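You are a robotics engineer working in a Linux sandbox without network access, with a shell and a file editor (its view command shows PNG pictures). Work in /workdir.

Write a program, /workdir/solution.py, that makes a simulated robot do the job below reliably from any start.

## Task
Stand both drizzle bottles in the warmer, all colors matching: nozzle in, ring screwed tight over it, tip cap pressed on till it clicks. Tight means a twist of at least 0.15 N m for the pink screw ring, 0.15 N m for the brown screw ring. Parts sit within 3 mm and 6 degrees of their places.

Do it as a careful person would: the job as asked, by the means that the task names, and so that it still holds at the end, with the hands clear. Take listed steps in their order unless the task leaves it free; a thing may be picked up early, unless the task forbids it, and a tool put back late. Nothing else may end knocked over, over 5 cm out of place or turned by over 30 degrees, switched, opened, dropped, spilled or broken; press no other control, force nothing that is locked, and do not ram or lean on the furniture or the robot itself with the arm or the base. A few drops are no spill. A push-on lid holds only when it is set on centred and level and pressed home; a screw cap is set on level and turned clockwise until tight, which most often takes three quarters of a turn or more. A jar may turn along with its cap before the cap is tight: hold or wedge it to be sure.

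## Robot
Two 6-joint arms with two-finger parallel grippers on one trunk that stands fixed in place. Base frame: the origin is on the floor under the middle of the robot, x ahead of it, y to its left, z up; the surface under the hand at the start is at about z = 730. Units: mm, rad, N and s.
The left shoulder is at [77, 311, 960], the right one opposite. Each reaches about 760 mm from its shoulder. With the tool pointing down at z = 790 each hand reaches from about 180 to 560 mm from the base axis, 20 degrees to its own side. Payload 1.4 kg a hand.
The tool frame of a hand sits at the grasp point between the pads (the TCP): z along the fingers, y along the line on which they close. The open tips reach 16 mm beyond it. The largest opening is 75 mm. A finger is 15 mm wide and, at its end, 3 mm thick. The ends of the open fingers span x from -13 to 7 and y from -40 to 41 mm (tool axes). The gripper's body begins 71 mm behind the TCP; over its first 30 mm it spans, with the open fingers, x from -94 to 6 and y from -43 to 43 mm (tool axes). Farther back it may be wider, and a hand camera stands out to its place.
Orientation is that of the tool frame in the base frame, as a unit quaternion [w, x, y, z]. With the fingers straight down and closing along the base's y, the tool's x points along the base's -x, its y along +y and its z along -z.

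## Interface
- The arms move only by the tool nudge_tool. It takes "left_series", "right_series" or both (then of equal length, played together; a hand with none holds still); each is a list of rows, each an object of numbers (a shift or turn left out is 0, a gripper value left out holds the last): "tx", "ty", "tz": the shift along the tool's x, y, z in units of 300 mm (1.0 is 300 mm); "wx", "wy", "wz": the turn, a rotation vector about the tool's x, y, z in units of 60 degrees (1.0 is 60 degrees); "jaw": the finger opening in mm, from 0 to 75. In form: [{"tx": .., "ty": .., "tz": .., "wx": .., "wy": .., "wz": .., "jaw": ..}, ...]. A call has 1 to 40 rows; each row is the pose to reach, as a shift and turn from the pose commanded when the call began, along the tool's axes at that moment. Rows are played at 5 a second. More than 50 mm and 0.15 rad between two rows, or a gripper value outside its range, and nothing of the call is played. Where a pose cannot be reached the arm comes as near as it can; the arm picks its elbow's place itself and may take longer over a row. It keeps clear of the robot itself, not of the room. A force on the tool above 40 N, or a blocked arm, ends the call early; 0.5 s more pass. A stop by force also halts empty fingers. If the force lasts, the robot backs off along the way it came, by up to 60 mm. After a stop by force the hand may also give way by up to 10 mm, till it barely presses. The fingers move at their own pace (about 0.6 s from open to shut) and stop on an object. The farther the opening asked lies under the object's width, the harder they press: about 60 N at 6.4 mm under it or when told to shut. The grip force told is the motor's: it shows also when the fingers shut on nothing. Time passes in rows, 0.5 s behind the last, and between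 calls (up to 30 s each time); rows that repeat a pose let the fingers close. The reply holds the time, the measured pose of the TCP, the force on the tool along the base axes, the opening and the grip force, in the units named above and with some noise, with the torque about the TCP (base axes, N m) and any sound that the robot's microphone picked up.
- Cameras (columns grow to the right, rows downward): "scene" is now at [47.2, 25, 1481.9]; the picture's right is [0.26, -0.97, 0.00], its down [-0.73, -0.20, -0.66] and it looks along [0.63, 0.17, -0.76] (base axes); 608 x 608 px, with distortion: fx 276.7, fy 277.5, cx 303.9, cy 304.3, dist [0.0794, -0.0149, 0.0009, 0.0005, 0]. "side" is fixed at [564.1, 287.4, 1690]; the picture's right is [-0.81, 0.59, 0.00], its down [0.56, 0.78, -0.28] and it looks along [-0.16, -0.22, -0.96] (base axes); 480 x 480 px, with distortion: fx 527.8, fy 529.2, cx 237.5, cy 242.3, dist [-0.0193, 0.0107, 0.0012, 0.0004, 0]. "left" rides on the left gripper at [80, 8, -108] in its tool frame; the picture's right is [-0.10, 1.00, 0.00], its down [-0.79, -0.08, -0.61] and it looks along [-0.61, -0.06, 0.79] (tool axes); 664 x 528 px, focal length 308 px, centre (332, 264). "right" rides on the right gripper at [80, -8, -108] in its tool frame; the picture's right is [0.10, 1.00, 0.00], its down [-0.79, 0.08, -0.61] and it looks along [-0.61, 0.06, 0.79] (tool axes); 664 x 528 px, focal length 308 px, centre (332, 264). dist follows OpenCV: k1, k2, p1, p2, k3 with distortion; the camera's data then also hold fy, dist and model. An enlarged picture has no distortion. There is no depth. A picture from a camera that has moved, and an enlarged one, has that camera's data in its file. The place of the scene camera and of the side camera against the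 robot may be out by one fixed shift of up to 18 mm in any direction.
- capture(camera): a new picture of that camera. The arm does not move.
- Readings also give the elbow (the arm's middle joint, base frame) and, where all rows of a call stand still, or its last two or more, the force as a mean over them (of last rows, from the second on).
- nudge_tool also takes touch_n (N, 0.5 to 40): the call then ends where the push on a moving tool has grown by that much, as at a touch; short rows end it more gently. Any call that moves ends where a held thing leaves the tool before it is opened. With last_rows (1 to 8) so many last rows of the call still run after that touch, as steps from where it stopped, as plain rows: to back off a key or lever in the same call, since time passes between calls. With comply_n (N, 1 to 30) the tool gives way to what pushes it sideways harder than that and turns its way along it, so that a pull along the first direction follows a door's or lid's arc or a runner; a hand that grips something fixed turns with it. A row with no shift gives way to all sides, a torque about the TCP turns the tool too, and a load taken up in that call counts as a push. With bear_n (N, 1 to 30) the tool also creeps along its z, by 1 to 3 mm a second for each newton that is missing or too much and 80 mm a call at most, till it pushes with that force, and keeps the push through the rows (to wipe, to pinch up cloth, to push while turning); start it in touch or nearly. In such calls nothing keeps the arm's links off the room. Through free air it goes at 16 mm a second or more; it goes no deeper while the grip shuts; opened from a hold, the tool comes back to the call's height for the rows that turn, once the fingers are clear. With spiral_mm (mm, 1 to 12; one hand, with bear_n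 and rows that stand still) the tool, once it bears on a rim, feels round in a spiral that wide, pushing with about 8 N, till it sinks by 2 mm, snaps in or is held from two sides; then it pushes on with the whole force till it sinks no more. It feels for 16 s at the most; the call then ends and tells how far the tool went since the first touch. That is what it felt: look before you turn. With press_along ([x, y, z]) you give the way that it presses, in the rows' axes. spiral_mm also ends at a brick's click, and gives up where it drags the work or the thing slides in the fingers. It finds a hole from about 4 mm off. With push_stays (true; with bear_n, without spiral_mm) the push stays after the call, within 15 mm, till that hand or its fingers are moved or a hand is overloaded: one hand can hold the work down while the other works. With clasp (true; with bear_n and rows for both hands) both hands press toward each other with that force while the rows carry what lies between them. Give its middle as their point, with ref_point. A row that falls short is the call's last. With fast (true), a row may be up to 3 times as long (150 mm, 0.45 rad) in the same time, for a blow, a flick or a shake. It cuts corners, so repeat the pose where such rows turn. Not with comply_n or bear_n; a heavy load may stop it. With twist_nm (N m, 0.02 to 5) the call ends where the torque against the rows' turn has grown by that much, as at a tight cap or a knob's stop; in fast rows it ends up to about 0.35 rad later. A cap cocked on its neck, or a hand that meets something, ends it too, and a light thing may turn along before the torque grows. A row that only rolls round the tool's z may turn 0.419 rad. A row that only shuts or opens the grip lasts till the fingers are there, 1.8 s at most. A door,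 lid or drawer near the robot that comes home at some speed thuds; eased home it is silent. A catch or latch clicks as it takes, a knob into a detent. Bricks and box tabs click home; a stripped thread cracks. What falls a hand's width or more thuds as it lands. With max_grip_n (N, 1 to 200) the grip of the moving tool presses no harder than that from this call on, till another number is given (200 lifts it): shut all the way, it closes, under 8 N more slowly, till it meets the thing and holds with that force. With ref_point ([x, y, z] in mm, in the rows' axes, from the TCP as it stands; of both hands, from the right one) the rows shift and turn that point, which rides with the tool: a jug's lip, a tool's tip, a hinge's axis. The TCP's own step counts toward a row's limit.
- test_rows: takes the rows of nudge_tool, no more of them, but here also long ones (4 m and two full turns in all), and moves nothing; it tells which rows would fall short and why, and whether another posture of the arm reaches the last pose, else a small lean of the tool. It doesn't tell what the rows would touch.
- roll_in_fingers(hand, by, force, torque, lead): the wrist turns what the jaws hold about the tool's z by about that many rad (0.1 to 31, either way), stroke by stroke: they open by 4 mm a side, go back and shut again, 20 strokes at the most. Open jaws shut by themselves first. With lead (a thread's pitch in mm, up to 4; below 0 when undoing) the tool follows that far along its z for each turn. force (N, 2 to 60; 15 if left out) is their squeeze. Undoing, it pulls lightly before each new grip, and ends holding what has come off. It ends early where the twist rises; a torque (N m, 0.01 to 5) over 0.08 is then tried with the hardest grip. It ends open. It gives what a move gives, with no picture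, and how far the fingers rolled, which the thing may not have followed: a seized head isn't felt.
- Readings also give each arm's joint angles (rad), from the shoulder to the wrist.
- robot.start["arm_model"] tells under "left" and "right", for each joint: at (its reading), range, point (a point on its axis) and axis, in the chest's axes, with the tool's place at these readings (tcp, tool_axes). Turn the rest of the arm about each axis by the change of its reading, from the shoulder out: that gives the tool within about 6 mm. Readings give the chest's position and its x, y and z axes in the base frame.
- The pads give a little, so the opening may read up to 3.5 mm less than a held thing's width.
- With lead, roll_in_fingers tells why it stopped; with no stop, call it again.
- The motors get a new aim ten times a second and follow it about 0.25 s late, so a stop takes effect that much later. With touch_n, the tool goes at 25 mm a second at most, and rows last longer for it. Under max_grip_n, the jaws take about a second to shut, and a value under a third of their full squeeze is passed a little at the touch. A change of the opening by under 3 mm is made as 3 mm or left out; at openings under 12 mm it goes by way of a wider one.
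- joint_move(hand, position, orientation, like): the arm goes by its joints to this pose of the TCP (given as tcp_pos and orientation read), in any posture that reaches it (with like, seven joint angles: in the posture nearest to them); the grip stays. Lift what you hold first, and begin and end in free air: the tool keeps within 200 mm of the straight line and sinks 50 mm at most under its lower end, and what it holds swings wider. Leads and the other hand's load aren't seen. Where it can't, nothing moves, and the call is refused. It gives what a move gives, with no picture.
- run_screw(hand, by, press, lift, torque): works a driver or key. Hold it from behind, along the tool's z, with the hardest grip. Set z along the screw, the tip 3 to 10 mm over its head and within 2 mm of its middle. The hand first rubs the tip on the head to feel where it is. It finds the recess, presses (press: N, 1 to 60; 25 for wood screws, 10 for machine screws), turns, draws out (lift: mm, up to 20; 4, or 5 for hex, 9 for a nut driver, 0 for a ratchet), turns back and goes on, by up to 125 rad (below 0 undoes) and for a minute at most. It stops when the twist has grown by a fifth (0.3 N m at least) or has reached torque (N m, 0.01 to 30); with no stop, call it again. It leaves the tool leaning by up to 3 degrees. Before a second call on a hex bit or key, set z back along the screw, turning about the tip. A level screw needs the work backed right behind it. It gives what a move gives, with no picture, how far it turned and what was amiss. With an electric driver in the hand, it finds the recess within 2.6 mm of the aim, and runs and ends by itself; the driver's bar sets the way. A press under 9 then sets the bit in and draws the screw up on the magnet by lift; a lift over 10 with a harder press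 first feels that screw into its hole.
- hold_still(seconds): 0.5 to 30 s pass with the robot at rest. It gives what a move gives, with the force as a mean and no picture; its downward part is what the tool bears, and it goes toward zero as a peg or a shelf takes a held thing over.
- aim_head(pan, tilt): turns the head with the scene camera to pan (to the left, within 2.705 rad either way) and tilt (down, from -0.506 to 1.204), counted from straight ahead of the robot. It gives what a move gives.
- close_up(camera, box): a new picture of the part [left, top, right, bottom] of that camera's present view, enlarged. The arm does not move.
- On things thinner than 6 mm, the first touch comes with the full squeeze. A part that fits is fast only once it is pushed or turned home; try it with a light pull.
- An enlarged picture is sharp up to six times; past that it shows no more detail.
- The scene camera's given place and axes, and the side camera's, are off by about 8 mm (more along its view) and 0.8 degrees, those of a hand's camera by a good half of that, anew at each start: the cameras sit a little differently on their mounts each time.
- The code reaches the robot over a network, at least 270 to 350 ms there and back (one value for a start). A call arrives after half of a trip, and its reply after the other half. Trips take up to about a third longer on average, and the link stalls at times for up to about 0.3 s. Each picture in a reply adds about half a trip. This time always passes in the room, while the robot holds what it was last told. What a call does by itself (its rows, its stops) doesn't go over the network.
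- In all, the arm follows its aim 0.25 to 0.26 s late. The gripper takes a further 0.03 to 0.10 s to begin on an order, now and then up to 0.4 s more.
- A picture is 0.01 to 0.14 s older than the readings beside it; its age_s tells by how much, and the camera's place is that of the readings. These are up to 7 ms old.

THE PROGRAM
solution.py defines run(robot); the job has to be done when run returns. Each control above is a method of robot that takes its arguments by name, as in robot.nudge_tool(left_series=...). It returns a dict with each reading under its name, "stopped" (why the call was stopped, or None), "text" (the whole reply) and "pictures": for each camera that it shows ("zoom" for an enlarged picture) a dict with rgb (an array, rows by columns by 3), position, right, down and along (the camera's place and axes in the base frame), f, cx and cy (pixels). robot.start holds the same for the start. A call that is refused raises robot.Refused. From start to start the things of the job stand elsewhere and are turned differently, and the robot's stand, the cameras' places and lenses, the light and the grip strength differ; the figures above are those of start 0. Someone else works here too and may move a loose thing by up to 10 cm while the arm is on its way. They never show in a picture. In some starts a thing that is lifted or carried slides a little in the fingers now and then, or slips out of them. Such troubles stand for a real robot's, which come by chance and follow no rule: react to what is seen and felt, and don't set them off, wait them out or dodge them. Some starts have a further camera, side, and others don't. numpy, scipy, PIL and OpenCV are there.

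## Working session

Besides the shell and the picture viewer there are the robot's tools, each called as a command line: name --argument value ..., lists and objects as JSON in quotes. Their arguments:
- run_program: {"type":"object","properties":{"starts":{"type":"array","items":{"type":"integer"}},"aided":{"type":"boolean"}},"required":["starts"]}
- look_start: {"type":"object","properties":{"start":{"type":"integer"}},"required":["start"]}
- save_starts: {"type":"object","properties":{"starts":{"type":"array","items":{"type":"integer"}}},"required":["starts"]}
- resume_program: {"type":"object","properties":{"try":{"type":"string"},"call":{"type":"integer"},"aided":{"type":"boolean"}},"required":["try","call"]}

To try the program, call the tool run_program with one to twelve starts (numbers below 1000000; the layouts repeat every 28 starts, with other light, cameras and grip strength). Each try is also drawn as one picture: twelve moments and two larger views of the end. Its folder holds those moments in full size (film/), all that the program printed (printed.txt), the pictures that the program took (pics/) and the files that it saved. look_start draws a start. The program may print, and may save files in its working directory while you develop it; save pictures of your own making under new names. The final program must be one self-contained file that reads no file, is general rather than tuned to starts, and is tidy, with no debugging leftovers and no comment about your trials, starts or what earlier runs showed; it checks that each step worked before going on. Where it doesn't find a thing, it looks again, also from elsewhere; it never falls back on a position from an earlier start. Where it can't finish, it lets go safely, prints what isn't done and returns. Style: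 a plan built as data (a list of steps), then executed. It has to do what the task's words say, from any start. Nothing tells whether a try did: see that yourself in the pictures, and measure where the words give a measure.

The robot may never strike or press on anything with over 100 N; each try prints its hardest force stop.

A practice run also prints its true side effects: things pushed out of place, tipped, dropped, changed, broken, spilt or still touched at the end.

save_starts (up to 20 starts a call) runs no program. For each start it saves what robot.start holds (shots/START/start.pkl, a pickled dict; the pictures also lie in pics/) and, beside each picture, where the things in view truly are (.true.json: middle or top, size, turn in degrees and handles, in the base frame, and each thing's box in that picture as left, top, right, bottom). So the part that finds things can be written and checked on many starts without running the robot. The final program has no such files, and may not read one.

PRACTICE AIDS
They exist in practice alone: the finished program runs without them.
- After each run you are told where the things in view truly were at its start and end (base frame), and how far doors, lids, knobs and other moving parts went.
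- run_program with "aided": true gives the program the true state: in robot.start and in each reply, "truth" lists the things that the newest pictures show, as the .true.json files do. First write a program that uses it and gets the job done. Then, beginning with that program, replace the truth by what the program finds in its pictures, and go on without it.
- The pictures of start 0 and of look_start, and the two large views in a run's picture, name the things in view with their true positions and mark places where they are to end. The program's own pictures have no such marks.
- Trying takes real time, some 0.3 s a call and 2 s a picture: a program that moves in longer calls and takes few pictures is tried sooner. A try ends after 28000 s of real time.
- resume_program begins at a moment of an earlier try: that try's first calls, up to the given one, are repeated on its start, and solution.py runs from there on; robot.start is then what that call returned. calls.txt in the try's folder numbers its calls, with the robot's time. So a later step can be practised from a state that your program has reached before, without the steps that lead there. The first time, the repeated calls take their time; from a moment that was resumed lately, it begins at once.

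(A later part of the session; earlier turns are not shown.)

```bash
cd /workdir && cat src/5_job.py
```

```text
# ---------------------------------------------------------------------------- the job

# How each kind of part is taken: its width and the height of the finger tips on it, the opening
# for going over it, the grip force, and in how many turns about its axis it can be taken.
Hold = namedtuple("Hold", "width height jaw force turns")
HOLDS = {"bottle": Hold(48.0, 58.0, 68, 35, 4), "nozzle": Hold(18.0, 11.8, 36, 25, 36),
         "ring": Hold(39.0, 2.2, 54, 45, 36), "cap": Hold(19.0, 5.0, 36, 35, 36)}

# How each kind goes on: the kind under it and the rise from that one's foot to its own. Then, as
# heights over that seat: from where it is aimed, where it is lined up, and where it comes to rest
# before it is made fast.
Seat = namedtuple("Seat", "base rise hover entry rest")
SEATS = {"bottle": Seat("warmer", Warmer.floor, 64, 44, 0.0), "nozzle": Seat("bottle", 100.9, 36, 13, 0.0),
         "ring": Seat("nozzle", -3.35, 62, 20, 8.5), "cap": Seat("ring", 29.9, 42, 22, 1.5)}

TILTS = np.arange(10, 46, 5) * DEG
TILES = [(x, y) for x in (500, 340, 650) for y in (150, -130, 420, 10, 285, -270)]
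SPARE_PLACES = [(335, -10), (330, 60), (330, -80), (285, 10), (330, 130), (330, 200), (330, -150)]
TWIST = 0.28        # N m, with room to spare over the 0.15 that counts as tight


def grip_for(kind, tilt):
    """Where an upright thing sits in the tool frame when it is taken with this tilt."""
    return inv(pinch_pose(Z * (HOLDS[kind].height + 5 * np.sin(tilt)), 0, tilt))


class Job:
    def __init__(self, robot):
        self.link = Link(robot)
        self.arms = self.left, self.right = Arm(self.link, "left"), Arm(self.link, "right")
        self.warmer = Thing("warmer", "cream")
        self.parts = {(kind, colour): Thing(kind, colour) for kind in HOLDS for colour in COLOURS}
        self.things = [self.warmer, *self.parts.values()]

    def others(self, *but):
        return [thing for thing in self.things if thing.pose is not None and thing not in but]

    def base(self, part):
        return self.parts.get((SEATS[part.kind].base, part.colour), self.warmer)

    def seat(self, part):
        """Where the part belongs, going by what is under it."""
        base, end = self.base(part), 1 if part.colour == "pink" else -1
        across = end * Warmer.pocket_x if base is self.warmer else 0
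        return levelled(base.pose, Z * 8) @ frame(position=(across, 0, SEATS[part.kind].rise))

    # ---- finding things

    def views_from_above(self):
        """Views that cover the table: first from the head, then from the hands."""
        for arm in self.arms:
            self.park(arm)
        self.link.call("aim_head", pan=0.2, tilt=1.0)
        whole = View(self.link.call("capture", camera="scene")["pictures"]["scene"])
        table = whole.pixels(np.mgrid[300:700:20, -200:300:20, TABLE_Z:TABLE_Z + 1].reshape(3, -1).T)
        tint = np.median(whole.tint[tuple(np.clip(table, 0, whole.size - 1)[:, ::-1].astype(int).T)], axis=0)
        for x, y in TILES:
            yield View(self.link.enlarged("scene", whole, np.array([(x, y, TABLE_Z)]), 165), None, tint), DEG
        for x, y in TILES[:12]:
            arm, point = self.left if y > 50 else self.right, np.array([x, y, TABLE_Z])
            self.view_from(arm, point)
            yield arm.look_past_hand(point[None], 150), arm.level_doubt
            self.park(arm)

    def survey(self, wanted):
        """Search the table until these things are found, noting other loose things on the way."""
        for thing in wanted:
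            thing.pose = None
        for view, doubt in self.views_from_above():
            for thing in self.things:
                if thing.pose is None:
                    thing.pose = spot(view, thing, doubt)
            if all(thing.pose is not None for thing in wanted):
                return
        raise Setback("not found: " + ", ".join(str(thing) for thing in wanted if thing.pose is None))

    def locate(self, arm, thing):
        """Find and measure a standing thing, and those around it, with a hand camera."""
        for askew in (0.0, 0.6, -0.6):
            if thing.pose is None or askew < 0:
                self.survey([thing])
            self.view_from(arm, thing.middle, askew)
            view = arm.look_past_hand(thing.middle[None], 150)
            pose = spot(view, thing, arm.level_doubt)
            if pose is None:
                continue
            thing.pose = pose
            if self.sight(arm, thing):
                view.place(arm.tool @ arm.mount)
                self.note_neighbours(view, thing, arm.level_doubt)
                return
        raise Setback(f"the {thing} is not seen from the {arm.side} hand")

    def note_neighbours(self, view, thing, doubt):
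        for other in self.others(thing, self.warmer, self.left.held, self.right.held):
            if not other.seated and norm(other.middle - thing.middle) < 220:
                pose = spot(view, other, doubt)
                if pose is not None and norm((pose - thing.pose)[:3, 3]) < 130:
                    other.pose = pose

    def sight(self, arm, thing, points=None):
        """Measure a thing near its known place; return the view, or None if it is not there."""
        view, doubt = arm.look_past_hand(thing.points if points is None else points, 8), arm.level_doubt
        stands = thing.pose[2, 3] < TABLE_Z + 25
        tilt = doubt if stands else 2 * DEG
        fit = fit_thing(view, thing, thing.pose, 2 + 100 * doubt, tilt, doubt + DEG, self.others(thing, arm.held))
        if fit.quality < 0.52 or fit.count < 40:
            return None
        thing.pose = levelled(arm.learn(thing, fit), thing.shape.middle) if stands else fit.pose
        return view

    def sight_held(self, arm):
        """Measure how the held thing sits in the fingers, where it may have slid."""
        thing, fits = arm.held, []
        thing.pose = arm.tool @ arm.grip
        view = arm.look(thing.points, 12)
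        view.hide([PALM], arm.tool)
        for shift, tilt in ((2, 2.5), (5, 8), (9, 15)):
            fits.append(fit_thing(view, thing, thing.pose, shift, tilt * DEG, 2.5 * DEG))
            if fits[-1].quality > 0.65:
                break
        fit = max(fits, key=lambda fit: fit.quality)
        if fit.quality < 0.4:
            raise Setback(f"the {thing} is not seen in the hand")
        arm.grip, thing.pose = inv(arm.tool) @ fit.pose, fit.pose

    def find_warmer(self):
        """Measure the warmer and read which pocket takes which colour."""
        arm, warmer = self.left, self.warmer
        self.locate(arm, warmer)
        square = wrapped(heading(warmer.pose[:3, 1]) - arm.outward(warmer.middle), np.pi)
        nearest = np.copysign(np.clip(abs(square), 0.5, 1.1), square)
        for askew in (nearest, -nearest, square / 2):
            self.view_from(arm, warmer.middle, askew)
            view = self.sight(arm, warmer)
            order = label_order(view, warmer) if view else 0
            if order:
                warmer.pose = warmer.pose @ np.diag([order, order, 1, 1])
                for part in self.parts.values():
                    part.pose = self.seat(part) if part.seated else part.pose
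                warmer.done = True
                return
        raise Setback("the labels on the warmer cannot be read")

    # ---- choosing poses and paths

    def clearance(self, arm, poses, jaw, *but):
        """The least gap between the hand at these poses, with what it holds, and everything else."""
        hand = [*both_fingers(FINGER_POINTS, jaw), BODY_POINTS]
        if arm.held and arm.held not in but:
            hand.append(apply(arm.grip, np.vstack(arm.held.shape.pieces)[::3]))
        points = np.vstack([apply(pose, np.vstack(hand)) for pose in poses])
        gaps = [min(apply(pose, BODY_POINTS)[:, 2].min() for pose in poses) - TABLE_Z - 12]
        for thing in self.others(arm.held, *but):
            local, shape = apply(inv(thing.pose), points), thing.shape
            local = local[(norm(local[:, :2], axis=1) < shape.radius + 40) & (local[:, 2] < shape.height + 40)]
            gaps += [shape.gap(local).min()] if len(local) else []
        return min(gaps)

    def stack(self, part):
        """The part and the others of its colour that are seated."""
        return [part] + [other for other in self.parts.values() if other.seated and other.colour == part.colour]

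    def ease(self, arm, tool, part, lift):
        """How comfortably the hand handles a part at a pose and comes down to it; below zero if it cannot."""
        margin = min(arm.margin(tool), arm.margin(moved(tool, Z * lift)))
        if margin < 0.05:
            return -1.0
        near = [other for other in self.stack(part) if other is part or norm(other.middle - tool[:3, 3]) < 75]
        gap = self.clearance(arm, [tool], HOLDS[part.kind].jaw, *near)
        if gap < 3:
            return -1.0
        askew = abs(wrapped(heading(-tool[:3, 0]) - arm.outward(tool[:3, 3])))
        return 3 + min(margin, 0.2) * 5 + min(gap, 18) / 10 - 0.5 * askew - 0.7 * abs(lean(tool) - 160 * DEG)

    def best_tool(self, arm, part, pose, grip, lift=25):
        """The ease and the tool pose that is easiest for having the part at this pose in this grip."""
        turns = HOLDS[part.kind].turns
        tools = [pose @ frame(turn(Z * 2 * np.pi * k / turns)) @ inv(grip) for k in range(turns)]
        return max(((self.ease(arm, tool, part, lift), tool) for tool in tools), key=lambda option: option[0])

    def best_grip(self, arm, part, goal, lift):
        """The ease and the grip that is easiest for taking the part from where it is to a goal."""
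        grips = [grip_for(part.kind, tilt) for tilt in TILTS]
        return max(((min(self.best_tool(arm, part, part.pose, grip)[0],
                         self.best_tool(arm, part, goal, grip, lift)[0]), grip) for grip in grips),
                   key=lambda option: option[0])

    @staticmethod
    def raised(arm, pose, height):
        """The pose with the finger tips lifted to a height, leaning outward as far as that needs."""
        tips = apply(pose, PINCH)
        pose, tips = moved(pose, Z * max(height - tips[2], 0)), np.r_[tips[:2], max(height, tips[2])]
        across = np.cross(turn(Z * arm.outward(tips))[:, 0], Z)
        leaning = (turned(pose, across * extra * DEG, tips) for extra in range(0, 40, 2))
        return next((option for option in leaning if arm.margin(option) > 0.05), None)

    def travel(self, arm, goal, jaw=None):
        """Go up as far as needed, across and down to a pose in free air."""
        if goal is None:
            raise Setback(f"a place is out of the {arm.side} arm's reach")
        if not arm.anchored:
            arm.anchor()
        start = arm.tool
        lowest = max(apply(pose, PINCH)[2] for pose in (start, goal))
        for height in lowest + np.arange(0, 240, 12):
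            up, over = self.raised(arm, start, height), self.raised(arm, goal, height)
            if up is None or over is None:
                continue
            first, last = arm.inverse(up), arm.inverse(over)
            shares = (1 - np.cos(np.linspace(0, np.pi, 2 + len(straight(up, over, 26))))) / 2
            across = [arm.forward(first + (last - first) * share) for share in shares]
            if self.clearance(arm, across, max(arm.jaw, jaw or 0)) > 18:
                path = straight(start, up, 20)[1:-1] + across + straight(over, goal, 15)[1:]
                arm.follow(path, rest=3, jaw=jaw)
                return
        raise Setback(f"the {arm.side} arm finds no free way")

    def park(self, arm):
        point = arm.base * (1, 1, 0) + (190, 40 + 60 * arm.sign, 965)
        if norm(apply(arm.tool, PINCH) - point) > 25:
            self.travel(arm, pinch_pose(point, arm.outward(point), 0))

    def view_from(self, arm, point, askew=0.0):
        """Bring the hand camera where it has that point and its surroundings in free view."""
        self.park(self.right if arm is self.left else self.left)
        yaw = arm.outward(point) + askew
        pose = pinch_pose(np.r_[point[:2], TABLE_Z] - 95 * turn(Z * yaw)[:, 0], yaw, 10 * DEG)
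        options = (self.raised(arm, pose, TABLE_Z + height) for height in range(175, 300, 15))
        free = (option for option in options if option is not None and self.clearance(arm, [option], 75) > 30)
        self.travel(arm, next(free, None), jaw=None if arm.held else 75)

    # ---- handling

    def pick(self, arm, part, grip):
        hold = HOLDS[part.kind]
        ease, tool = self.best_tool(arm, part, part.pose, grip)
        if ease < 0:
            raise Setback(f"the {arm.side} hand cannot get at the {part}")
        on_part = inv(part.pose) @ tool
        self.travel(arm, self.raised(arm, tool, part.pose[2, 3] + max(part.shape.height, 45) + 28), jaw=hold.jaw)
        for height in (25, 4):
            self.follow_part(arm, part, on_part, height)
        self.follow_part(arm, part, on_part, 0)
        arm.settle(part.pose @ on_part)
        self.grasp(arm, part, part.pose)
        part.seated = False
        arm.move(moved(arm.tool, Z * 20), pace=5)
        self.sight_held(arm)

    def follow_part(self, arm, part, on_part, height):
        """Look at the part again and bring the open hand to this height over its grip."""
        before = part.pose
        if not self.sight(arm, part):
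            raise Setback(f"the {part} is not where it was")
        if height < 10 and norm(step_between(before, part.pose, part.shape.middle)[:2]) > 6:
            raise Setback(f"the {part} has shifted")
        if height:
            arm.move(moved(part.pose @ on_part, Z * height), pace=6, touch_n=10)

    def grasp(self, arm, part, pose):
        hold = HOLDS[part.kind]
        arm.set_jaw(0, hold.force)
        if abs(arm.jaw - hold.width) > 4.5:
            arm.set_jaw(hold.jaw)
            raise Setback(f"the fingers missed the {part}")
        for each in self.arms:
            each.forget(part)
        arm.held, arm.grip = part, inv(arm.tool) @ pose

    def release(self, arm):
        arm.relax()
        part, arm.held = arm.held, None
        arm.set_jaw(HOLDS[part.kind].jaw)

    def withdraw(self, arm):
        """Rise straight up until the hand, and what it holds, is over all that is near."""
        tips = apply(arm.tool, PINCH)
        tops = [thing.points[:, 2].max() for thing in self.others(arm.held) if norm((thing.middle - tips)[:2]) < 60]
        hang = tips[2] - arm.held.points[:, 2].min() if arm.held else 0
        for height, pace in ((tips[2] + 20, 6), (max(tops + [TABLE_Z + 45]) + hang + 22, 10)):
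            pose = self.raised(arm, arm.tool, height)
            if pose is not None and height > apply(arm.tool, PINCH)[2]:
                arm.move(pose, pace)

    def aligned(self, arm, seat, height):
        """The tool pose nearest to the present one that has the held thing this high over a seat."""
        now = levelled(arm.tool @ arm.grip, 0 * Z)
        yaw = heading((inv(seat) @ now)[:3, 0])
        if arm.held.kind == "bottle":
            yaw -= wrapped(yaw, np.pi / 2)
        return seat @ frame(turn(Z * yaw), Z * height) @ inv(arm.grip)

    def lower(self, arm, seat, start, end):
        """Take the held thing down by steps until it bears on something; return its height over the seat."""
        for height in np.linspace(start, end, int((start - end) / 7) + 2)[1:]:
            arm.move(self.aligned(arm, seat, height), pace=4)
            reached = arm.held.pose[2, 3] - seat[2, 3]
            if reached - height > 5:
                break
        return reached

    def spare_place(self, part):
        """The places on the table, in reach of both arms, that nothing known is near."""
        places = [frame(position=(x, y, TABLE_Z)) for x, y in SPARE_PLACES]
        return [place for place in places
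                if all(thing.shape.gap(apply(inv(thing.pose), place[None, :3, 3]))[0] > 70 for thing in self.others(part))]

    def set_down(self, arm):
        """Stand the held thing on a bare part of the table."""
        part = arm.held
        for place in self.spare_place(part):
            ease, tool = self.best_tool(arm, part, place, arm.grip, 45)
            if ease < 0:
                continue
            self.park(self.right if arm is self.left else self.left)
            self.travel(arm, moved(tool, Z * 45))
            disc = circle(part.shape.radius + 18, 0, 24)[:, :3]
            if arm.look_past_hand(apply(place, disc), 5).share("table", [disc], place)[0] < 0.93:
                continue
            self.sight_held(arm)
            arm.move(self.aligned(arm, place, 12))
            if abs(self.lower(arm, place, 12, -22)) > 12:
                raise Setback(f"the {part} does not come to stand on the table")
            self.release(arm)
            self.withdraw(arm)
            return
        raise Setback(f"there is no free place for the {part}")

    def fetch(self, part):
        """Get the part into the left hand; the right one passes on what lies too far off."""
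        hover = SEATS[part.kind].hover
        if self.left.held is part:
            return
        if self.left.held:
            self.set_down(self.left)
        if not self.right.held:
            if part.pose is None:
                self.survey([part])
            if self.best_grip(self.left, part, self.seat(part), hover)[0] < 4.6 and part.pose[1, 3] < 150:
                self.locate(self.right, part)
                places = self.spare_place(part) or [part.pose]
                self.pick(self.right, part, self.best_grip(self.right, part, places[0], 45)[1])
        if self.right.held:
            self.set_down(self.right)
        if part.pose[2, 3] < TABLE_Z + 25:
            self.locate(self.left, part)
        self.pick(self.left, part, self.best_grip(self.left, part, self.seat(part), hover)[1])

    def aim_at_seat(self, arm, part):
        """Hold the part over its seat and measure both."""
        base, hover = self.base(part), SEATS[part.kind].hover
        for _ in range(3):
            ease, tool = self.best_tool(arm, part, self.seat(part), arm.grip, hover)
            if ease < 0:
                self.set_down(arm)
                raise Setback(f"the {part} cannot be brought to its place in this grip")
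            self.travel(arm, moved(tool, Z * hover))
            self.sight_held(arm)
            pocket = apply(self.seat(part), oblong(42, 36, Warmer.height - Warmer.floor))
            if self.sight(arm, base, pocket if base is self.warmer else None):
                return
            self.find_warmer()
        raise Setback(f"the {base} is not seen from above")

    def put_on(self, part):
        """Fetch a part and bring it down on its seat. It stays in the fingers."""
        arm, (_, _, hover, entry, rest) = self.left, SEATS[part.kind]
        self.fetch(part)
        self.aim_at_seat(arm, part)
        for attempt in range(8):
            seat = moved(self.seat(part), min(attempt // 2, 1.2) * turn(Z * 2.4 * attempt)[:, 0])
            for height in ((hover - 10, entry) if attempt % 4 == 0 else (entry,)):
                arm.move(self.aligned(arm, seat, height), pace=5)
                arm.settle(self.aligned(arm, seat, height), arm.grip[:3, 3], 1.1 if height == entry else 2.5)
            if self.lower(arm, seat, entry, rest - 5) < rest + 3.5:
                part.seated = True
                return
            arm.move(moved(arm.tool, Z * 4), pace=4)
            if attempt % 4 == 3:
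                arm.move(self.aligned(arm, seat, hover), pace=6)
                self.aim_at_seat(arm, part)
        raise Setback(f"the {part} does not go onto its seat")

    def check_seat(self, part):
        """Let go of a part, and see that it sits on its seat."""
        arm, base = self.left, self.base(part)
        if arm.held:
            self.release(arm)
        part.pose = self.seat(part) if part.kind != "bottle" else levelled(part.pose, 0 * Z)
        self.withdraw(arm)
        self.sight(arm, base)
        if not self.sight(arm, part):
            part.seated, part.pose = False, frame(position=np.r_[part.middle[:2], TABLE_Z])
            raise Setback(f"the {part} is not seen on its seat")
        off = apply(inv(self.seat(part)), part.pose[:3, 3])
        if norm(off[:2]) > 5 or abs(off[2]) > 4 or lean(part.pose) > 6 * DEG:
            part.seated = False
            raise Setback(f"the {part} sits {norm(off):.0f} mm and {lean(part.pose) / DEG:.0f} degrees off")
        part.done = True

    # ---- screwing

    def sweep(self, arm, ring, tool):
        """Tool poses that turn clockwise round the ring from this one on, as far as there is room."""
        poses, axis = [], ring.pose[:3, 3]
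        for angle in np.arange(0, 171, 3) * DEG:
            pose = turned(tool, -Z * angle, axis)
            askew = wrapped(heading(-pose[:3, 0]) - arm.outward(axis))
            if askew < -88 * DEG or arm.margin(pose) < 0.08 or self.clearance(arm, [pose], 54, *self.stack(ring)) < 7:
                break
            poses.append(pose)
        return poses

    def longest_stroke(self, arm, ring):
        """The tool's pose, relative to the ring's foot, from which it can turn the ring farthest."""
        foot = ring.pose[:3, 3]
        tools = [frame(turn(Z * (arm.outward(foot) + askew * DEG)), foot) @ inv(grip_for("ring", tilt * DEG))
                 for tilt in (25, 18, 32, 40) for askew in (84, 66, 48, 30, 10)]
        return moved(max(tools, key=lambda tool: len(self.sweep(arm, ring, tool))), -foot)

    def regrip(self, arm, ring, on_ring):
        """With open fingers, swing back round the ring and take hold of it again."""
        goal = moved(on_ring, ring.pose[:3, 3])
        if norm(step_between(arm.tool, goal, PINCH)[:3]) > 12:
            self.travel(arm, moved(goal, Z * 60), jaw=HOLDS["ring"].jaw)
            arm.move(goal, pace=6, touch_n=10)
        else:
            if not arm.anchored:
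                arm.anchor()
            arm.move(goal, pace=25)
        if not self.sight(arm, ring):
            raise Setback(f"the {ring} is not seen between the fingers")
        ring.pose = levelled(ring.pose, Z * 8)
        arm.settle(moved(on_ring, ring.pose[:3, 3]), within=1.8)
        self.grasp(arm, ring, ring.pose)

    def bears_twist(self, arm, ring, drag):
        """Turn on a little at a time until the ring holds against the full twist."""
        start, axis = arm.tool, ring.pose[:3, 3]
        for angle in range(3, 18, 2):
            arm.follow([turned(start, -Z * angle * DEG, axis)], force=-2 * Z, rest=4)
            if arm.twist - drag > TWIST:
                self.link.call("hold_still", seconds=0.5)
                if arm.twist - drag > TWIST - 0.05:
                    return True
        return False

    def tighten(self, ring):
        """Turn the ring stroke by stroke until it is tight."""
        arm, drags = self.left, []
        on_ring = self.longest_stroke(arm, ring)
        for _ in range(20):
            if not arm.held:
                self.regrip(arm, ring, on_ring)
            poses = self.sweep(arm, ring, arm.tool)[1:]
            if poses and arm.follow(poses, force=-2 * Z, twist_nm=0.15):
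                if self.bears_twist(arm, ring, np.median(drags or [0.05])):
                    return
            elif poses:
                drags.append(arm.twist)
            self.release(arm)
        raise Setback(f"the {ring} does not get tight")

    # ---- the steps

    def get_ready(self):
        for arm in self.arms:
            arm.find_mount(5)
            self.park(arm)
            arm.set_jaw(36)
            arm.find_mount(1.5)

    def look_round(self):
        self.survey(self.things)

    def insert(self, part):
        self.put_on(part)
        self.check_seat(part)

    def screw_on(self, ring):
        if not ring.seated:
            self.put_on(ring)
        self.tighten(ring)
        self.check_seat(ring)

    def press_on(self, cap):
        arm = self.left
        self.link.sounds = ""
        self.put_on(cap)
        start = arm.tool
        for force in (8, 12, 16, 20, 25, 30, 35):
            if "snap" in self.link.sounds or "click" in self.link.sounds:
                arm.follow([start], force=-3 * Z)
                return self.check_seat(cap)
            arm.follow([start], force=-force * Z, rest=3)
        cap.seated = False
        arm.follow([start])
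        raise Setback(f"the {cap} does not click")

    def clear_hands(self):
        for arm in self.arms:
            if arm.held:
                self.set_down(arm)
            self.park(arm)

    def back_off(self):
        """After a setback: let go of what is seated, and rise clear."""
        for arm in self.arms:
            if arm.held and arm.held.seated:
                self.release(arm)
            elif not arm.held and arm.jaw < 30:
                arm.set_jaw(54)
            if apply(arm.tool, PINCH)[2] < 930:
                self.withdraw(arm)

    def pocket_order(self):
        """The colours, with that of the pocket farther from the left arm first."""
        return sorted(COLOURS, key=lambda colour: -norm(self.seat(self.parts["bottle", colour])[:3, 3] - self.left.base))


# ---------------------------------------------------------------------------- the plan

Step = namedtuple("Step", "words action kind pocket", defaults=(None, None))
FAR, NEAR = 0, 1
PLAN = [
    Step("get the arms ready", Job.get_ready),
    Step("find the warmer and all parts", Job.look_round),
    Step("read the labels on the warmer", Job.find_warmer),
    Step("stand the {} in its pocket", Job.insert, "bottle", FAR),
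    Step("stand the {} in its pocket", Job.insert, "bottle", NEAR),
    Step("put the {} in its bottle", Job.insert, "nozzle", FAR),
    Step("put the {} in its bottle", Job.insert, "nozzle", NEAR),
    Step("screw the {} tight", Job.screw_on, "ring", FAR),
    Step("screw the {} tight", Job.screw_on, "ring", NEAR),
    Step("press the {} on", Job.press_on, "cap", FAR),
    Step("press the {} on", Job.press_on, "cap", NEAR),
    Step("take the hands clear", Job.clear_hands),
]
ATTEMPTS = 6


def carry_out(job, words, action, *parts):
    """Do one step, trying again after setbacks. True if it got done."""
    for _ in range(ATTEMPTS):
        try:
            action(job, *parts)
            return True
        except Setback as setback:
            print(f"Setback ({words}): {setback}")
        try:
            job.back_off()
        except Setback as setback:
            print(f"Setback (backing off): {setback}")
    return False


def run(robot):
    job, colours, undone = Job(robot), None, []
    for words, action, kind, pocket in PLAN:
        if kind is None:
            done = carry_out(job, words, action)
        elif job.warmer.done:
            colours = colours or job.pocket_order()
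            part = job.parts[kind, colours[pocket]]
            words = words.format(part)
            done = job.base(part).done and carry_out(job, words, action, part)
        else:
            words, done = words.format(kind), False
        if not done:
            undone.append(words)
    print("Not done: " + "; ".join(undone) if undone else "All done.")
```

```bash
cd /workdir && cat dev/spy.py dev/spied.py dev/sum.py dev/pv.py dev/ed.py dev/build.py
```

```text
import sys,os,pickle,traceback;sys.path.insert(0,'/workdir/dev')
import numpy as np,cv2,main as m
np.set_printoptions(precision=1,suppress=True,linewidth=200)
KEEP=('tcp_pos','orientation','ft_force','mean force','moment','opening','grasp_force','joint angles','elbow')
STD={h+'_'+k for h in('left','right') for k in KEEP}|{'text','clock','chest position','chest axes','head pan, tilt','truth','pictures','stopped','arm_model'}|{h+" joints allow a turn about the tool's z of" for h in('left','right')}
class Spy:
    n=0;truth={};pic=None;clock=0;step=0;skip=0
    def __init__(s,r): s.r=r;s.start=r.start;s.Refused=r.Refused;s.note(r.start)
    def note(s,r):
        for t in r.get('truth') or []: Spy.truth[t['name']]=t
    def __getattr__(s,name):
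        def f(**kw):
            r=getattr(s.r,name)(**kw);Spy.n+=1;s.note(r);Spy.clock=r.get('clock',Spy.clock)
            x={k:v for k,v in r.items() if k not in STD and not k.startswith('stopped in')}
            if name not in('close_up','capture') and(x or r.get('stopped')): say('     !',name,(r.get('stopped') or '')[:110],x)
            if r.get('pictures'): Spy.pic=list(r['pictures'].values())[0]
            return r
        return f
def say(*a): print(Spy.n,*a,file=open('dbg.txt','a'))
NAME={'warmer':'bottle warmer','bottle':'%s drizzle bottle','nozzle':'%s nozzle','ring':'%s screw ring','cap':'%s tip cap'}
def tr(t):
    n=NAME[t.kind];return Spy.truth.get(n%t.colour if '%' in n else n)
def true_pose(t):
    x=tr(t);return m.frame(m.turn(m.Z*np.radians(x['yaw'])),x['centre'][:2]+[x['foot_top_z'][0]])
def overlay(view,edges,fit,text):
    im=cv2.cvtColor((255*(view.image/255.)**.65).astype(np.uint8),cv2.COLOR_RGB2BGR);im[view.open==0,0]//=2
    seen=view.profiles(m.placed(fit.pose,edges),5)
    if seen is not None:
        off,st=m.nearest_peaks(seen[2],1.2)
        for u,g in zip(view.pixels(seen[0]),(abs(off)<1.3)&(st>.025)): cv2.circle(im,tuple(np.rint(u).astype(int)),1,(0,255,0) if g else(0,0,255),-1)
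    cv2.putText(im,text,(4,18),0,.6,(0,255,255),2);return im
_fit=m.fit_edges
def fit_edges(view,edges_at,guess,middle,spread):
    f=_fit(view,edges_at,guess,middle,spread);fr=sys._getframe(1);who=str(fr.f_locals.get('thing','fingers'));by=fr.f_back.f_code.co_name+'<'+fr.f_back.f_back.f_code.co_name
    if by.startswith('spot'): return f
    d=m.step_between(guess,f.pose,middle)
    say(f'   fit {who} ({by}) q={f.quality:.2f} n={f.count} at',f.pose[:3,3],'moved',d[:3],np.degrees(d[3:]),'lean %.1f'%np.degrees(m.lean(f.pose)))
    os.makedirs('fits',exist_ok=True);cv2.imwrite(f'fits/{Spy.n:03d}_{who.replace(" ","_")}.jpg',overlay(view,edges_at(f.pose),f,f'{f.quality:.2f}'.rjust(45)),[cv2.IMWRITE_JPEG_QUALITY,80])
    return f
m.fit_edges=fit_edges
_settle=m.Arm.settle
def settle(s,goal,point=m.PINCH,*a,**kw):
    n=Spy.n;e0=m.step_between(s.tool,goal,point)[:3];_settle(s,goal,point,*a,**kw);e=m.step_between(s.tool,goal,point);say('   settle',e0,'->',e[:3],np.degrees(e[3:]),'in',Spy.n-n)
m.Arm.settle=settle
def keep(job,name):
    r=job.link.robot;job.link.robot=None;job.view=None;pickle.dump((job,Spy.n,Spy.truth),open(f'{name}.pkl','wb'));job.link.robot=r;say('== kept',name)
def restore(path,robot):
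    job,Spy.n,Spy.truth=pickle.load(open(path,'rb'));job.link.robot=robot;return job
_follow=m.Arm.follow
def follow(s,poses,force=None,**kw):
    q0,a0,n=s.joints,s.aim,len(poses);r=_follow(s,poses,force,**kw)
    pickle.dump(dict(call=Spy.n,side=s.side,q0=q0,a0=a0,q1=s.joints,a1=s.aim,goal=s.inverse(poses[-1])-s.offsets,lead=s.lead,bend=s.bend(s.joints,force),n=n,force=force,held=str(s.held),anch=s.anchored,by=sys._getframe(2).f_code.co_name),open('moves.pkl','ab'))
    return r
m.Arm.follow=follow

def brief(t):
    x=tr(t);return x and f"true {t}: {x['centre']} yaw {x['yaw']} tilt {x['tilt']} z {x['foot_top_z']}"
_carry=m.carry_out
def carry_out(job,words,action,*parts):
    Spy.step+=1
    if Spy.step<=Spy.skip: return True
    keep(job,f'step{Spy.step}');say('== STEP',Spy.step,words,'t=%.0f'%Spy.clock)
    ok=_carry(job,words,action,*parts);say('== END',ok,*[brief(p) for p in parts],'offsets',job.left.offsets*1e3,job.right.offsets*1e3);return ok
m.carry_out=carry_out
def _print(*a): say('>>>',*a);print(*a)
m.print=_print
def wrap(cls,name,show):
    f=getattr(cls,name)
    def g(s,*a,**k):
        r=f(s,*a,**k);say('  ',name,*show(s,r,*a));return r
    setattr(cls,name,g)
wrap(m.Job,'lower',lambda s,r,arm,seat,a,b:['%.1f of %.0f..%.0f'%(r,a,b),'off',(arm.held.pose-seat)[:2,3],'F',arm.reading('mean force')])
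wrap(m.Job,'grasp',lambda s,r,arm,p,pose:[arm.side,p,arm.jaw,arm.reading('grasp_force'),'tilt %.0f'%(180-np.degrees(m.lean(arm.tool))),'askew %.0f'%np.degrees(m.wrapped(m.heading(-arm.tool[:3,0])-arm.outward(arm.tool[:3,3]))),brief(p)])
wrap(m.Job,'bears_twist',lambda s,r,arm,ring,drag:[r,'twist %.2f drag %.2f'%(arm.twist,drag)])
wrap(m.Job,'best_grip',lambda s,r,arm,p,*a:[arm.side,p,'%.1f'%r[0],'tilt %.0f'%(180-np.degrees(m.lean(r[1])))])
wrap(m.Job,'release',lambda s,r,arm:[arm.side,'tips',m.apply(arm.tool,m.PINCH)])
wrap(m.Job,'survey',lambda s,r,w:[f'{t}{t.pose[:2,3]}' for t in w])
def main(robot,resume=None,step=0):
    try:
        robot=Spy(robot)
        if resume:
            job=restore(f'/workdir/runs/{resume}/step{step}.pkl',robot);m.Job.__new__=lambda c,r=None:job if r else object.__new__(c);m.Job.__init__=lambda s,r:None;Spy.skip=step-1
        m.run(robot)
    except Exception: say(traceback.format_exc());print('CRASH')
import sys;sys.path.insert(0,'/workdir/dev')
import spy
def run(robot): spy.main(robot)
import sys,glob,re
for d in sorted(glob.glob(f'/workdir/runs/{sys.argv[1]}*')):
    print('#####',d.split('/')[-1]);qs=[]
    for l in open(d+'/dbg.txt'):
        q=re.search(r'q=([0-9.]+)',l)
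        if '>>>' in l or '  ! ' in l or 'Error' in l or l.startswith('  File') or 'bears' in l or (q and float(q[1])<.6 and 'sight_held' not in l) or (q and float(q[1])<.5): print(l.rstrip()[:190])
        elif '== STEP' in l and len(sys.argv)>2: print(l.rstrip())
import json,cv2,pickle,sys;sys.path.insert(0,'/workdir/dev')
from main import *
def pic(f):
    j=json.load(open(f[:-4]+'.json'));j['rgb']=cv2.imread(f)[...,::-1];return j
def jobof(run,step): return pickle.load(open(f'/workdir/runs/{run}/step{step}.pkl','rb'))[0]
def sub(f,*pairs):
    f='/workdir/src/'+f;s=open(f).read()
    for a,b in zip(pairs[::2],pairs[1::2]):
        assert s.count(a)==1,(f,a,s.count(a));s=s.replace(a,b)
    open(f,'w').write(s)
import glob
def source(): return ''.join(open(f).read() for f in sorted(glob.glob('/workdir/src/*.py'))).rstrip()+'\n'
if __name__=='__main__':
    open('/workdir/dev/main.py','w').write(source())
```

```bash
cd /workdir && ls runs/ && ls runs/016_start3 && sed -n 1,400p runs/016_start3/dbg.txt | awk '{n=$1+0} n>=85 && n<=140' | cut -c1-220
```

```text
002_start1
004_start0
005_start0
006_start0
006_start14
006_start3
007_start14
008_start0
008_start3
009_start0
009_start3
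010_start0
011_start0
012_start1
012_start10
012_start11
012_start12
012_start2
012_start3
012_start4
012_start5
012_start6
012_start7
012_start8
012_start9
013_start0
014_start0
015_start1
015_start2
015_start3
015_start4
016_start1
016_start2
016_start3
016_start4
calls.txt
dbg.txt
film
film.png
fits
moves.pkl
pics
printed.txt
solution.py
step1.pkl
step10.pkl
step11.pkl
step12.pkl
step2.pkl
step3.pkl
step4.pkl
step5.pkl
step6.pkl
step7.pkl
step8.pkl
step9.pkl
86    release left tips [448.4 160.  794. ]
89    fit cream warmer (sight<check_seat) q=0.73 n=145 at [495.  159.3 731.1] moved [-0.1 -0.1 -0.4] [-0.2  0.3 -0. ] lean 0.3
90    fit brown bottle (sight<check_seat) q=0.86 n=238 at [450.3 159.7 738.6] moved [0.3 0.1 0.6] [-0.5  0.3 -0.8] lean 0.6
90 == END True true brown bottle: [462.0, 165.0, 792.0] yaw -91.0 tilt 0 z [738.0, 846.0] offsets [ -0.1   1.9   9.9  38.  -12.2  20.8] [0. 0. 0. 0. 0. 0.]
90 == kept step6
90 == STEP 6 put the pink nozzle in its bottle t=148
90    best_grip left pink nozzle 5.7 tilt 25
93    fit pink nozzle (sight<locate) q=0.94 n=184 at [513.6 -58.3 736. ] moved [-1.6  2.   3. ] [-1.   0.4  0. ] lean 1.1
93    best_grip left pink nozzle 5.7 tilt 25
95    fit pink nozzle (sight<follow_part) q=0.98 n=189 at [514.  -56.7 735.4] moved [ 0.1  1.5 -0.2] [-1.   0.2  0. ] lean 1.0
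97    fit pink nozzle (sight<follow_part) q=0.95 n=209 at [515.2 -54.8 735.1] moved [ 1.1  1.7 -0.2] [-0.9  0.2  0. ] lean 0.9
99    fit pink nozzle (sight<follow_part) q=0.92 n=217 at [516.2 -54.1 735.1] moved [ 0.8  0.5 -0. ] [-0.8  0.1 -0. ] lean 0.8
100    settle [ 2.4  0.3 -3.3] -> [ 0.8 -0.3  1.2] [-0.3 -0.2 -0.2] in 1
102 >>> Setback (put the pink nozzle in its bottle): the fingers missed the pink nozzle
104    best_grip left pink nozzle 5.7 tilt 25
107    fit pink nozzle (sight<locate) q=0.96 n=184 at [516.  -55.3 736.3] moved [-1.9  1.9  3.3] [-0.7  0.1  0. ] lean 0.7
107    best_grip left pink nozzle 5.7 tilt 25
109    fit pink nozzle (sight<follow_part) q=0.93 n=187 at [515.2 -55.1 735.5] moved [-0.7 -0.1 -0.9] [-0.8 -0.   0. ] lean 0.8
111    fit pink nozzle (sight<follow_part) q=0.94 n=207 at [515.  -54.8 735.4] moved [-0.2  0.1  0. ] [-0.7  0.1  0. ] lean 0.7
113    fit pink nozzle (sight<follow_part) q=0.89 n=216 at [515.6 -53.8 735.7] moved [0.6 0.8 0.3] [-0.6  0.  -0. ] lean 0.6
114    settle [ 1.3 -0.3  0.6] -> [-0.1  0.   0.1] [ 0.1 -0.1 -0.2] in 1
116 >>> Setback (put the pink nozzle in its bottle): the fingers missed the pink nozzle
118    best_grip left pink nozzle 5.7 tilt 25
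121    fit pink nozzle (sight<locate) q=0.93 n=185 at [528.9 -62.5 736.1] moved [-1.9  1.6  3.1] [-0.7  0.1  0. ] lean 0.7
121    best_grip left pink nozzle 5.6 tilt 30
123    fit pink nozzle (sight<follow_part) q=0.95 n=200 at [528.7 -61.7 735. ] moved [-0.4  0.6 -0.7] [-0.5 -0.1  0. ] lean 0.5
125    fit pink nozzle (sight<follow_part) q=0.91 n=215 at [528.1 -61.7 735.1] moved [-0.6 -0.1  0.1] [-0.5 -0.   0. ] lean 0.5
127    fit pink nozzle (sight<follow_part) q=0.88 n=221 at [527.9 -61.7 734.8] moved [-0.2 -0.1 -0.3] [-0.4 -0.   0. ] lean 0.4
128    settle [-0.4 -0.9 -6.4] -> [0.5 0.3 0.1] [ 0.  -0.1 -0.1] in 1
129    grasp left pink nozzle 16.8 22.9 tilt 30 askew 4 true pink nozzle: [541.0, -57.0, 755.0] yaw 155.0 tilt 0 z [734.0, 777.0]
131    fit pink nozzle (sight_held<pick) q=0.77 n=223 at [529.6 -63.7 754.8] moved [-0.1 -0.8  0.1] [-0.5 -0.  -0. ] lean 0.6
133    fit pink nozzle (sight_held<aim_at_seat) q=0.78 n=223 at [542.9 158.1 875.4] moved [ 0.2 -0.  -0.1] [0.  0.2 0. ] lean 0.1
134    fit pink bottle (sight<aim_at_seat) q=0.84 n=252 at [541.2 163.7 738.6] moved [-1.6  4.4  0.4] [ 0.3  0.5 -0.2] lean 0.6
135    settle [ 0.4 -0.5  1.1] -> [ 0.4 -0.5  1.1] [-0.1  0.1  0. ] in 0
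136    settle [ 0.2 -0.2 -0.4] -> [ 0.2 -0.2 -0.4] [-0.1  0.1  0. ] in 0
139    lower -2.1 of 13..-5 off [ 0.9 -0.4] F [ 0.1 -0.4  4. ]
```

```bash
cd /workdir && sed -n 96,132p runs/016_start3/calls.txt | cut -c1-330; ls runs/016_start3/fits | head -60 | tr '\n' ' '
```

```text
96 161.8 s nudge_tool
97 162.1 s close_up
98 164.4 s nudge_tool
99 164.8 s close_up
100 166.5 s nudge_tool
101 168.1 s nudge_tool
102 169.7 s nudge_tool
103 171.7 s nudge_tool
104 173.8 s nudge_tool
105 177.9 s nudge_tool
106 178.2 s close_up
107 178.8 s close_up
108 183.7 s nudge_tool
109 184.1 s close_up
110 186.9 s nudge_tool
111 187.2 s close_up
112 189.5 s nudge_tool
113 189.8 s close_up
114 191.5 s nudge_tool
115 194.1 s nudge_tool
116 195.8 s nudge_tool
117 197.8 s nudge_tool
118 199.8 s nudge_tool
119 203.9 s nudge_tool
120 204.3 s close_up
121 204.9 s close_up
122 210.0 s nudge_tool
123 210.3 s close_up
124 213.2 s nudge_tool
125 213.5 s close_up
126 215.9 s nudge_tool
127 216.2 s close_up
128 217.9 s nudge_tool
129 220.1 s nudge_tool
130 222.3 s nudge_tool
131 222.8 s close_up
132 228.3 s nudge_tool
001_fingers.jpg 005_fingers.jpg 006_fingers.jpg 010_fingers.jpg 020_cream_warmer.jpg 022_cream_warmer.jpg 025_pink_bottle.jpg 027_pink_bottle.jpg 029_pink_bottle.jpg 031_pink_bottle.jpg 036_pink_bottle.jpg 038_pink_bottle.jpg 039_cream_warmer.jpg 057_cream_warmer.jpg 058_pink_bottle.jpg 061_brown_bottle.jpg 063_brown_bottle.jpg 065_brown_bottle.jpg 067_brown_bottle.jpg 071_brown_bottle.jpg 073_brown_bottle.jpg 074_cream_warmer.jpg 089_cream_warmer.jpg 090_brown_bottle.jpg 093_pink_nozzle.jpg 095_pink_nozzle.jpg 097_pink_nozzle.jpg 099_pink_nozzle.jpg 107_pink_nozzle.jpg 109_pink_nozzle.jpg 111_pink_nozzle.jpg 113_pink_nozzle.jpg 121_pink_nozzle.jpg 123_pink_nozzle.jpg 125_pink_nozzle.jpg 127_pink_nozzle.jpg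 131_pink_nozzle.jpg 133_pink_nozzle.jpg 134_pink_bottle.jpg 144_pink_bottle.jpg 145_pink_nozzle.jpg 148_brown_nozzle.jpg 150_brown_nozzle.jpg 152_brown_nozzle.jpg 154_brown_nozzle.jpg 161_brown_nozzle.jpg 163_brown_nozzle.jpg 164_brown_bottle.jpg 174_brown_bottle.jpg 175_brown_nozzle.jpg 178_pink_ring.jpg 180_pink_ring.jpg 182_pink_ring.jpg 184_pink_ring.jpg 188_pink_ring.jpg 190_pink_ring.jpg 191_pink_nozzle.jpg 201_pink_ring.jpg 210_pink_ring.jpg 218_pink_ring.jpg 
```

```bash
cd /workdir && cat dev/mont.py && cd runs/016_start3/fits && python3 /workdir/dev/mont.py /tmp/a.png 3 0.6 099_pink_nozzle.jpg 113_pink_nozzle.jpg 127_pink_nozzle.jpg 131_pink_nozzle.jpg $(ls | grep cap | sed -n '5p;6p'); ls | grep cap | tr '\n' ' '
```

```text
import sys,cv2,numpy as np
def mont(files,out,cols=3,scale=1.0,crop=None):
    ims=[]
    for f in files:
        im=cv2.imread(f) if isinstance(f,str) else f
        if crop: im=im[crop[1]:crop[3],crop[0]:crop[2]]
        if scale!=1: im=cv2.resize(im,None,fx=scale,fy=scale,interpolation=cv2.INTER_AREA if scale<1 else cv2.INTER_CUBIC)
        if isinstance(f,str): cv2.putText(im,'/'.join(f.split('/')[-3:]),(3,12),0,0.4,(0,255,255),1)
        ims.append(im)
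    h=max(i.shape[0] for i in ims); w=max(i.shape[1] for i in ims)
    rows=(len(ims)+cols-1)//cols
    M=np.zeros((rows*h,cols*w,3),np.uint8)
    for k,i in enumerate(ims): M[k//cols*h:k//cols*h+i.shape[0],k%cols*w:k%cols*w+i.shape[1]]=i
    cv2.imwrite(out,M)
if __name__=='__main__':
    mont(sys.argv[4:],sys.argv[1],int(sys.argv[2]),float(sys.argv[3]))
340_pink_cap.jpg 342_pink_cap.jpg 344_pink_cap.jpg 346_pink_cap.jpg 350_pink_cap.jpg 352_pink_cap.jpg 355_pink_cap.jpg 358_pink_cap.jpg 361_pink_cap.jpg 364_pink_cap.jpg 367_pink_cap.jpg 371_pink_cap.jpg 376_pink_cap.jpg 381_pink_cap.jpg 386_pink_cap.jpg 391_pink_cap.jpg 396_pink_cap.jpg 401_pink_cap.jpg 406_pink_cap.jpg 411_pink_cap.jpg 416_pink_cap.jpg 421_pink_cap.jpg 426_pink_cap.jpg 
```

View /tmp/a.png

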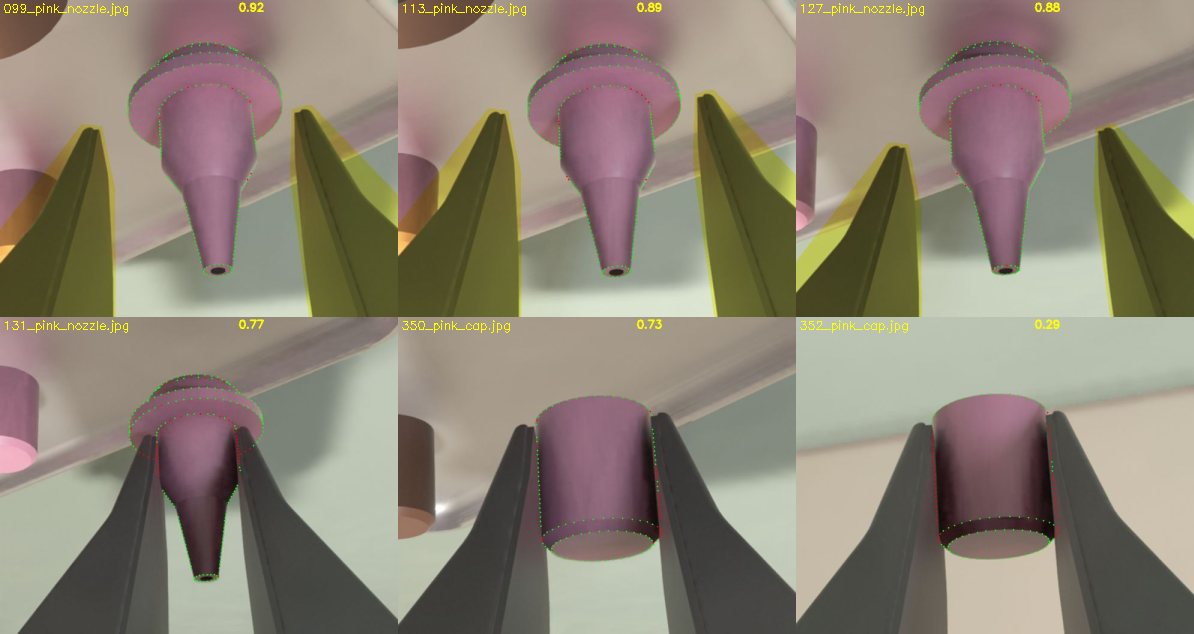

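```bash
cd /workdir && ls runs/016_start1/pics | wc -l; ls runs/016_start1/pics | sed 's/.*_//' | sort | uniq -c; awk '{n=$1+0} n>=20 && n<=140' runs/016_start4/dbg.txt | cut -c1-200 | head -60; sed -n 30,62p runs/016_start4/calls.txt | tr '\n' ';'
```

```text
214
      1 left.json
      1 left.png
      1 right.json
      1 right.png
      2 scene.json
      2 scene.png
      1 side.json
      1 side.png
    102 zoom.json
    102 zoom.png
20    fit cream warmer (sight<find_warmer) q=0.96 n=322 at [519.3 110.3 731.3] moved [-0.5  4.5  0.3] [-1.1 -0.3  0.3] lean 1.2
22    fit cream warmer (sight<find_warmer) q=0.95 n=339 at [519.  115.6 733.1] moved [ 1.  -1.9  1.8] [ 0.2  0.2 -0.3] lean 0.3
22 == END True offsets [  0.1  -4.4   7.1 -28.4  26.7  58.6] [0. 0. 0. 0. 0. 0.]
22 == kept step4
22 == STEP 4 stand the pink bottle in its pocket t=42
22    best_grip left pink bottle 5.3 tilt 20
25    fit pink bottle (sight<locate) q=0.89 n=271 at [495.1 377.5 733.8] moved [-0.9 -0.3  0.8] [0.5 0.1 0.6] lean 0.5
25    best_grip left pink bottle 5.4 tilt 20
27    fit pink bottle (sight<follow_part) q=0.82 n=265 at [496.1 378.2 733.3] moved [ 0.8  1.1 -0.3] [ 0.5 -0.   0.3] lean 0.5
29    fit pink bottle (sight<follow_part) q=0.90 n=271 at [495.2 377.2 733.5] moved [-0.7 -0.1  0.3] [ 0.1  0.1 -0.2] lean 0.2
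31    fit pink bottle (sight<follow_part) q=0.98 n=283 at [495.8 376.8 733.8] moved [ 0.5 -0.5  0.1] [ 0.2  0.1 -0.1] lean 0.2
34    settle [ 1.4 -1.  -4. ] -> [-0.   1.2  0.3] [ 0.1 -0.   0.1] in 3
35    grasp left pink bottle 47.9 33.5 tilt 20 askew -22 true pink bottle: [491.0, 374.0, 788.0] yaw -103.0 tilt 0 z [734.0, 842.0]
37    fit pink bottle (sight_held<pick) q=0.92 n=283 at [497.3 375.3 751.9] moved [ 0.3 -1.6 -0.2] [-0.   0.2 -0.6] lean 0.3
39    fit pink bottle (sight_held<aim_at_seat) q=0.90 n=283 at [567.9 114.7 804.9] moved [-0.1  0.   0. ] [0.  0.1 0.1] lean 0.4
40    fit cream warmer (sight<aim_at_seat) q=0.47 n=92 at [521.3 112.8 731.9] moved [ 0.9 -0.9 -0.3] [-0.4 -0.5  0.9] lean 0.6
48    survey cream warmer[500.6 111.2]
50 >>> Setback (stand the pink bottle in its pocket): the cream warmer is not seen from the left hand
53    fit pink bottle (sight_held<aim_at_seat) q=0.92 n=283 at [544.7 111.4 802.4] moved [-0.1 -0.   0. ] [-0.   0.   0.1] lean 0.2
54    fit cream warmer (sight<aim_at_seat) q=0.05 n=81 at [504.6 112.5 731.9] moved [3.7 1.2 1.9] [ 0.  -0.4  0.2] lean 0.4
62    survey cream warmer[500.6 111.2]
64 >>> Setback (stand the pink bottle in its pocket): the cream warmer is not seen from the left hand
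67    fit pink bottle (sight_held<aim_at_seat) q=0.37 n=289 at [542.5 115.6 799.1] moved [ 2.   0.  -1.9] [1.4 3.  1.1] lean 3.5
67    fit pink bottle (sight_held<aim_at_seat) q=0.93 n=279 at [548.8 113.9 792. ] moved [ 1.3  0.1 -9. ] [ 0.1 -2.3  0.1] lean 2.1
68    fit cream warmer (sight<aim_at_seat) q=0.05 n=83 at [500.3 112.5 732.2] moved [-0.6  1.4  2.2] [-0.2 -0.3  0.2] lean 0.4
76    survey cream warmer[500.6 111.2]
78 >>> Setback (stand the pink bottle in its pocket): the cream warmer is not seen from the left hand
81    fit pink bottle (sight_held<aim_at_seat) q=0.94 n=279 at [543.3 113.4 803.7] moved [-0.1 -0.   0. ] [-0.  0. -0.] lean 0.4
82    fit cream warmer (sight<aim_at_seat) q=0.04 n=87 at [500.7 112.8 731.8] moved [-0.3  1.   1.8] [ 0.7 -0.5  0.2] lean 0.9
90    survey cream warmer[500.6 111.2]
92 >>> Setback (stand the pink bottle in its pocket): the cream warmer is not seen from the left hand
95    fit pink bottle (sight_held<aim_at_seat) q=0.43 n=280 at [545.9 112.6 801.7] moved [-0.1  0.4  2.2] [-0.  -0.5  1.4] lean 0.4
95    fit pink bottle (sight_held<aim_at_seat) q=0.91 n=273 at [545.6 112.2 790.8] moved [ 0.3 -0.  -8.7] [-0.   0.   0.1] lean 0.1
96    fit cream warmer (sight<aim_at_seat) q=0.18 n=79 at [504.9 113.3 731.9] moved [4.  1.2 1.9] [ 1.1 -0.4  0.2] lean 1.2
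104    survey cream warmer[500.6 111.2]
106 >>> Setback (stand the pink bottle in its pocket): the cream warmer is not seen from the left hand
109    fit pink bottle (sight_held<aim_at_seat) q=0.92 n=273 at [543.3 113.2 801.5] moved [-0.  0. -0.] [-0.  0.  0.] lean 0.1
110    fit cream warmer (sight<aim_at_seat) q=0.04 n=82 at [502.6 113.  732. ] moved [1.6 1.3 2. ] [ 0.6 -0.5  0.2] lean 0.8
118    survey cream warmer[500.6 111.2]
120 >>> Setback (stand the pink bottle in its pocket): the cream warmer is not seen from the left hand
121 == END False true pink bottle: [442.0, 192.0, 900.0] yaw -148.0 tilt 7 z [843.0, 956.0] offsets [  0.1  -2.7   5.4 -28.5  23.8  73. ] [0. 0. 0. 0. 0. 0.]
121 == kept step5
121 == STEP 5 stand the brown bottle in its pocket t=291
124    fit pink bottle (sight_held<set_down) q=0.92 n=269 at [333.7 -12.7 772.9] moved [ 0.  -0.5 -2.4] [-1.  -0.  -0.2] lean 1.2
128    lower 2.2 of 12..-22 off [ 1.7 -0.2] F [0.8 0.6 7.9]
130    release left tips [336.5  -8.1 812.2]
132    best_grip left brown bottle 5.5 tilt 20
135    fit brown bottle (sight<locate) q=0.94 n=269 at [517.2 456.1 733.3] moved [-0.2 -0.1  0.3] [0.4 0.1 0.1] lean 0.4
135    best_grip left brown bottle 5.5 tilt 20
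137    fit brown bottle (sight<follow_part) q=0.94 n=265 at [518.1 454.1 733.6] moved [ 0.5 -1.4  0.4] [ 0.1  0.  -0.1] lean 0.1
139    fit brown bottle (sight<follow_part) q=0.95 n=274 at [518.6 453.8 733.6] moved [ 0.1 -0.3  0.2] [ 0.1 -0.  -0.2] lean 0.1
30 60.0 s nudge_tool;31 60.5 s close_up;32 62.3 s nudge_tool;33 63.9 s nudge_tool;34 65.3 s nudge_tool;35 67.6 s nudge_tool;36 69.9 s nudge_tool;37 70.3 s close_up;38 75.4 s nudge_tool;39 75.9 s close_up;40 76.6 s close_up;41 80.8 s nudge_tool;42 81.1 s close_up;43 86.0 s nudge_tool;44 86.5 s close_up;45 93.3 s nudge_tool;46 94.6 s aim_head;47 95.2 s capture;48 95.7 s close_up;49 103.2 s nudge_tool;50 103.6 s close_up;51 107.6 s nudge_tool;52 112.9 s nudge_tool;53 113.3 s close_up;54 114.0 s close_up;55 118.1 s nudge_tool;56 118.5 s close_up;57 123.5 s nudge_tool;58 123.9 s close_up;59 130.7 s nudge_tool;60 132.0 s aim_head;61 132.4 s capture;62 133.0 s close_up;
```

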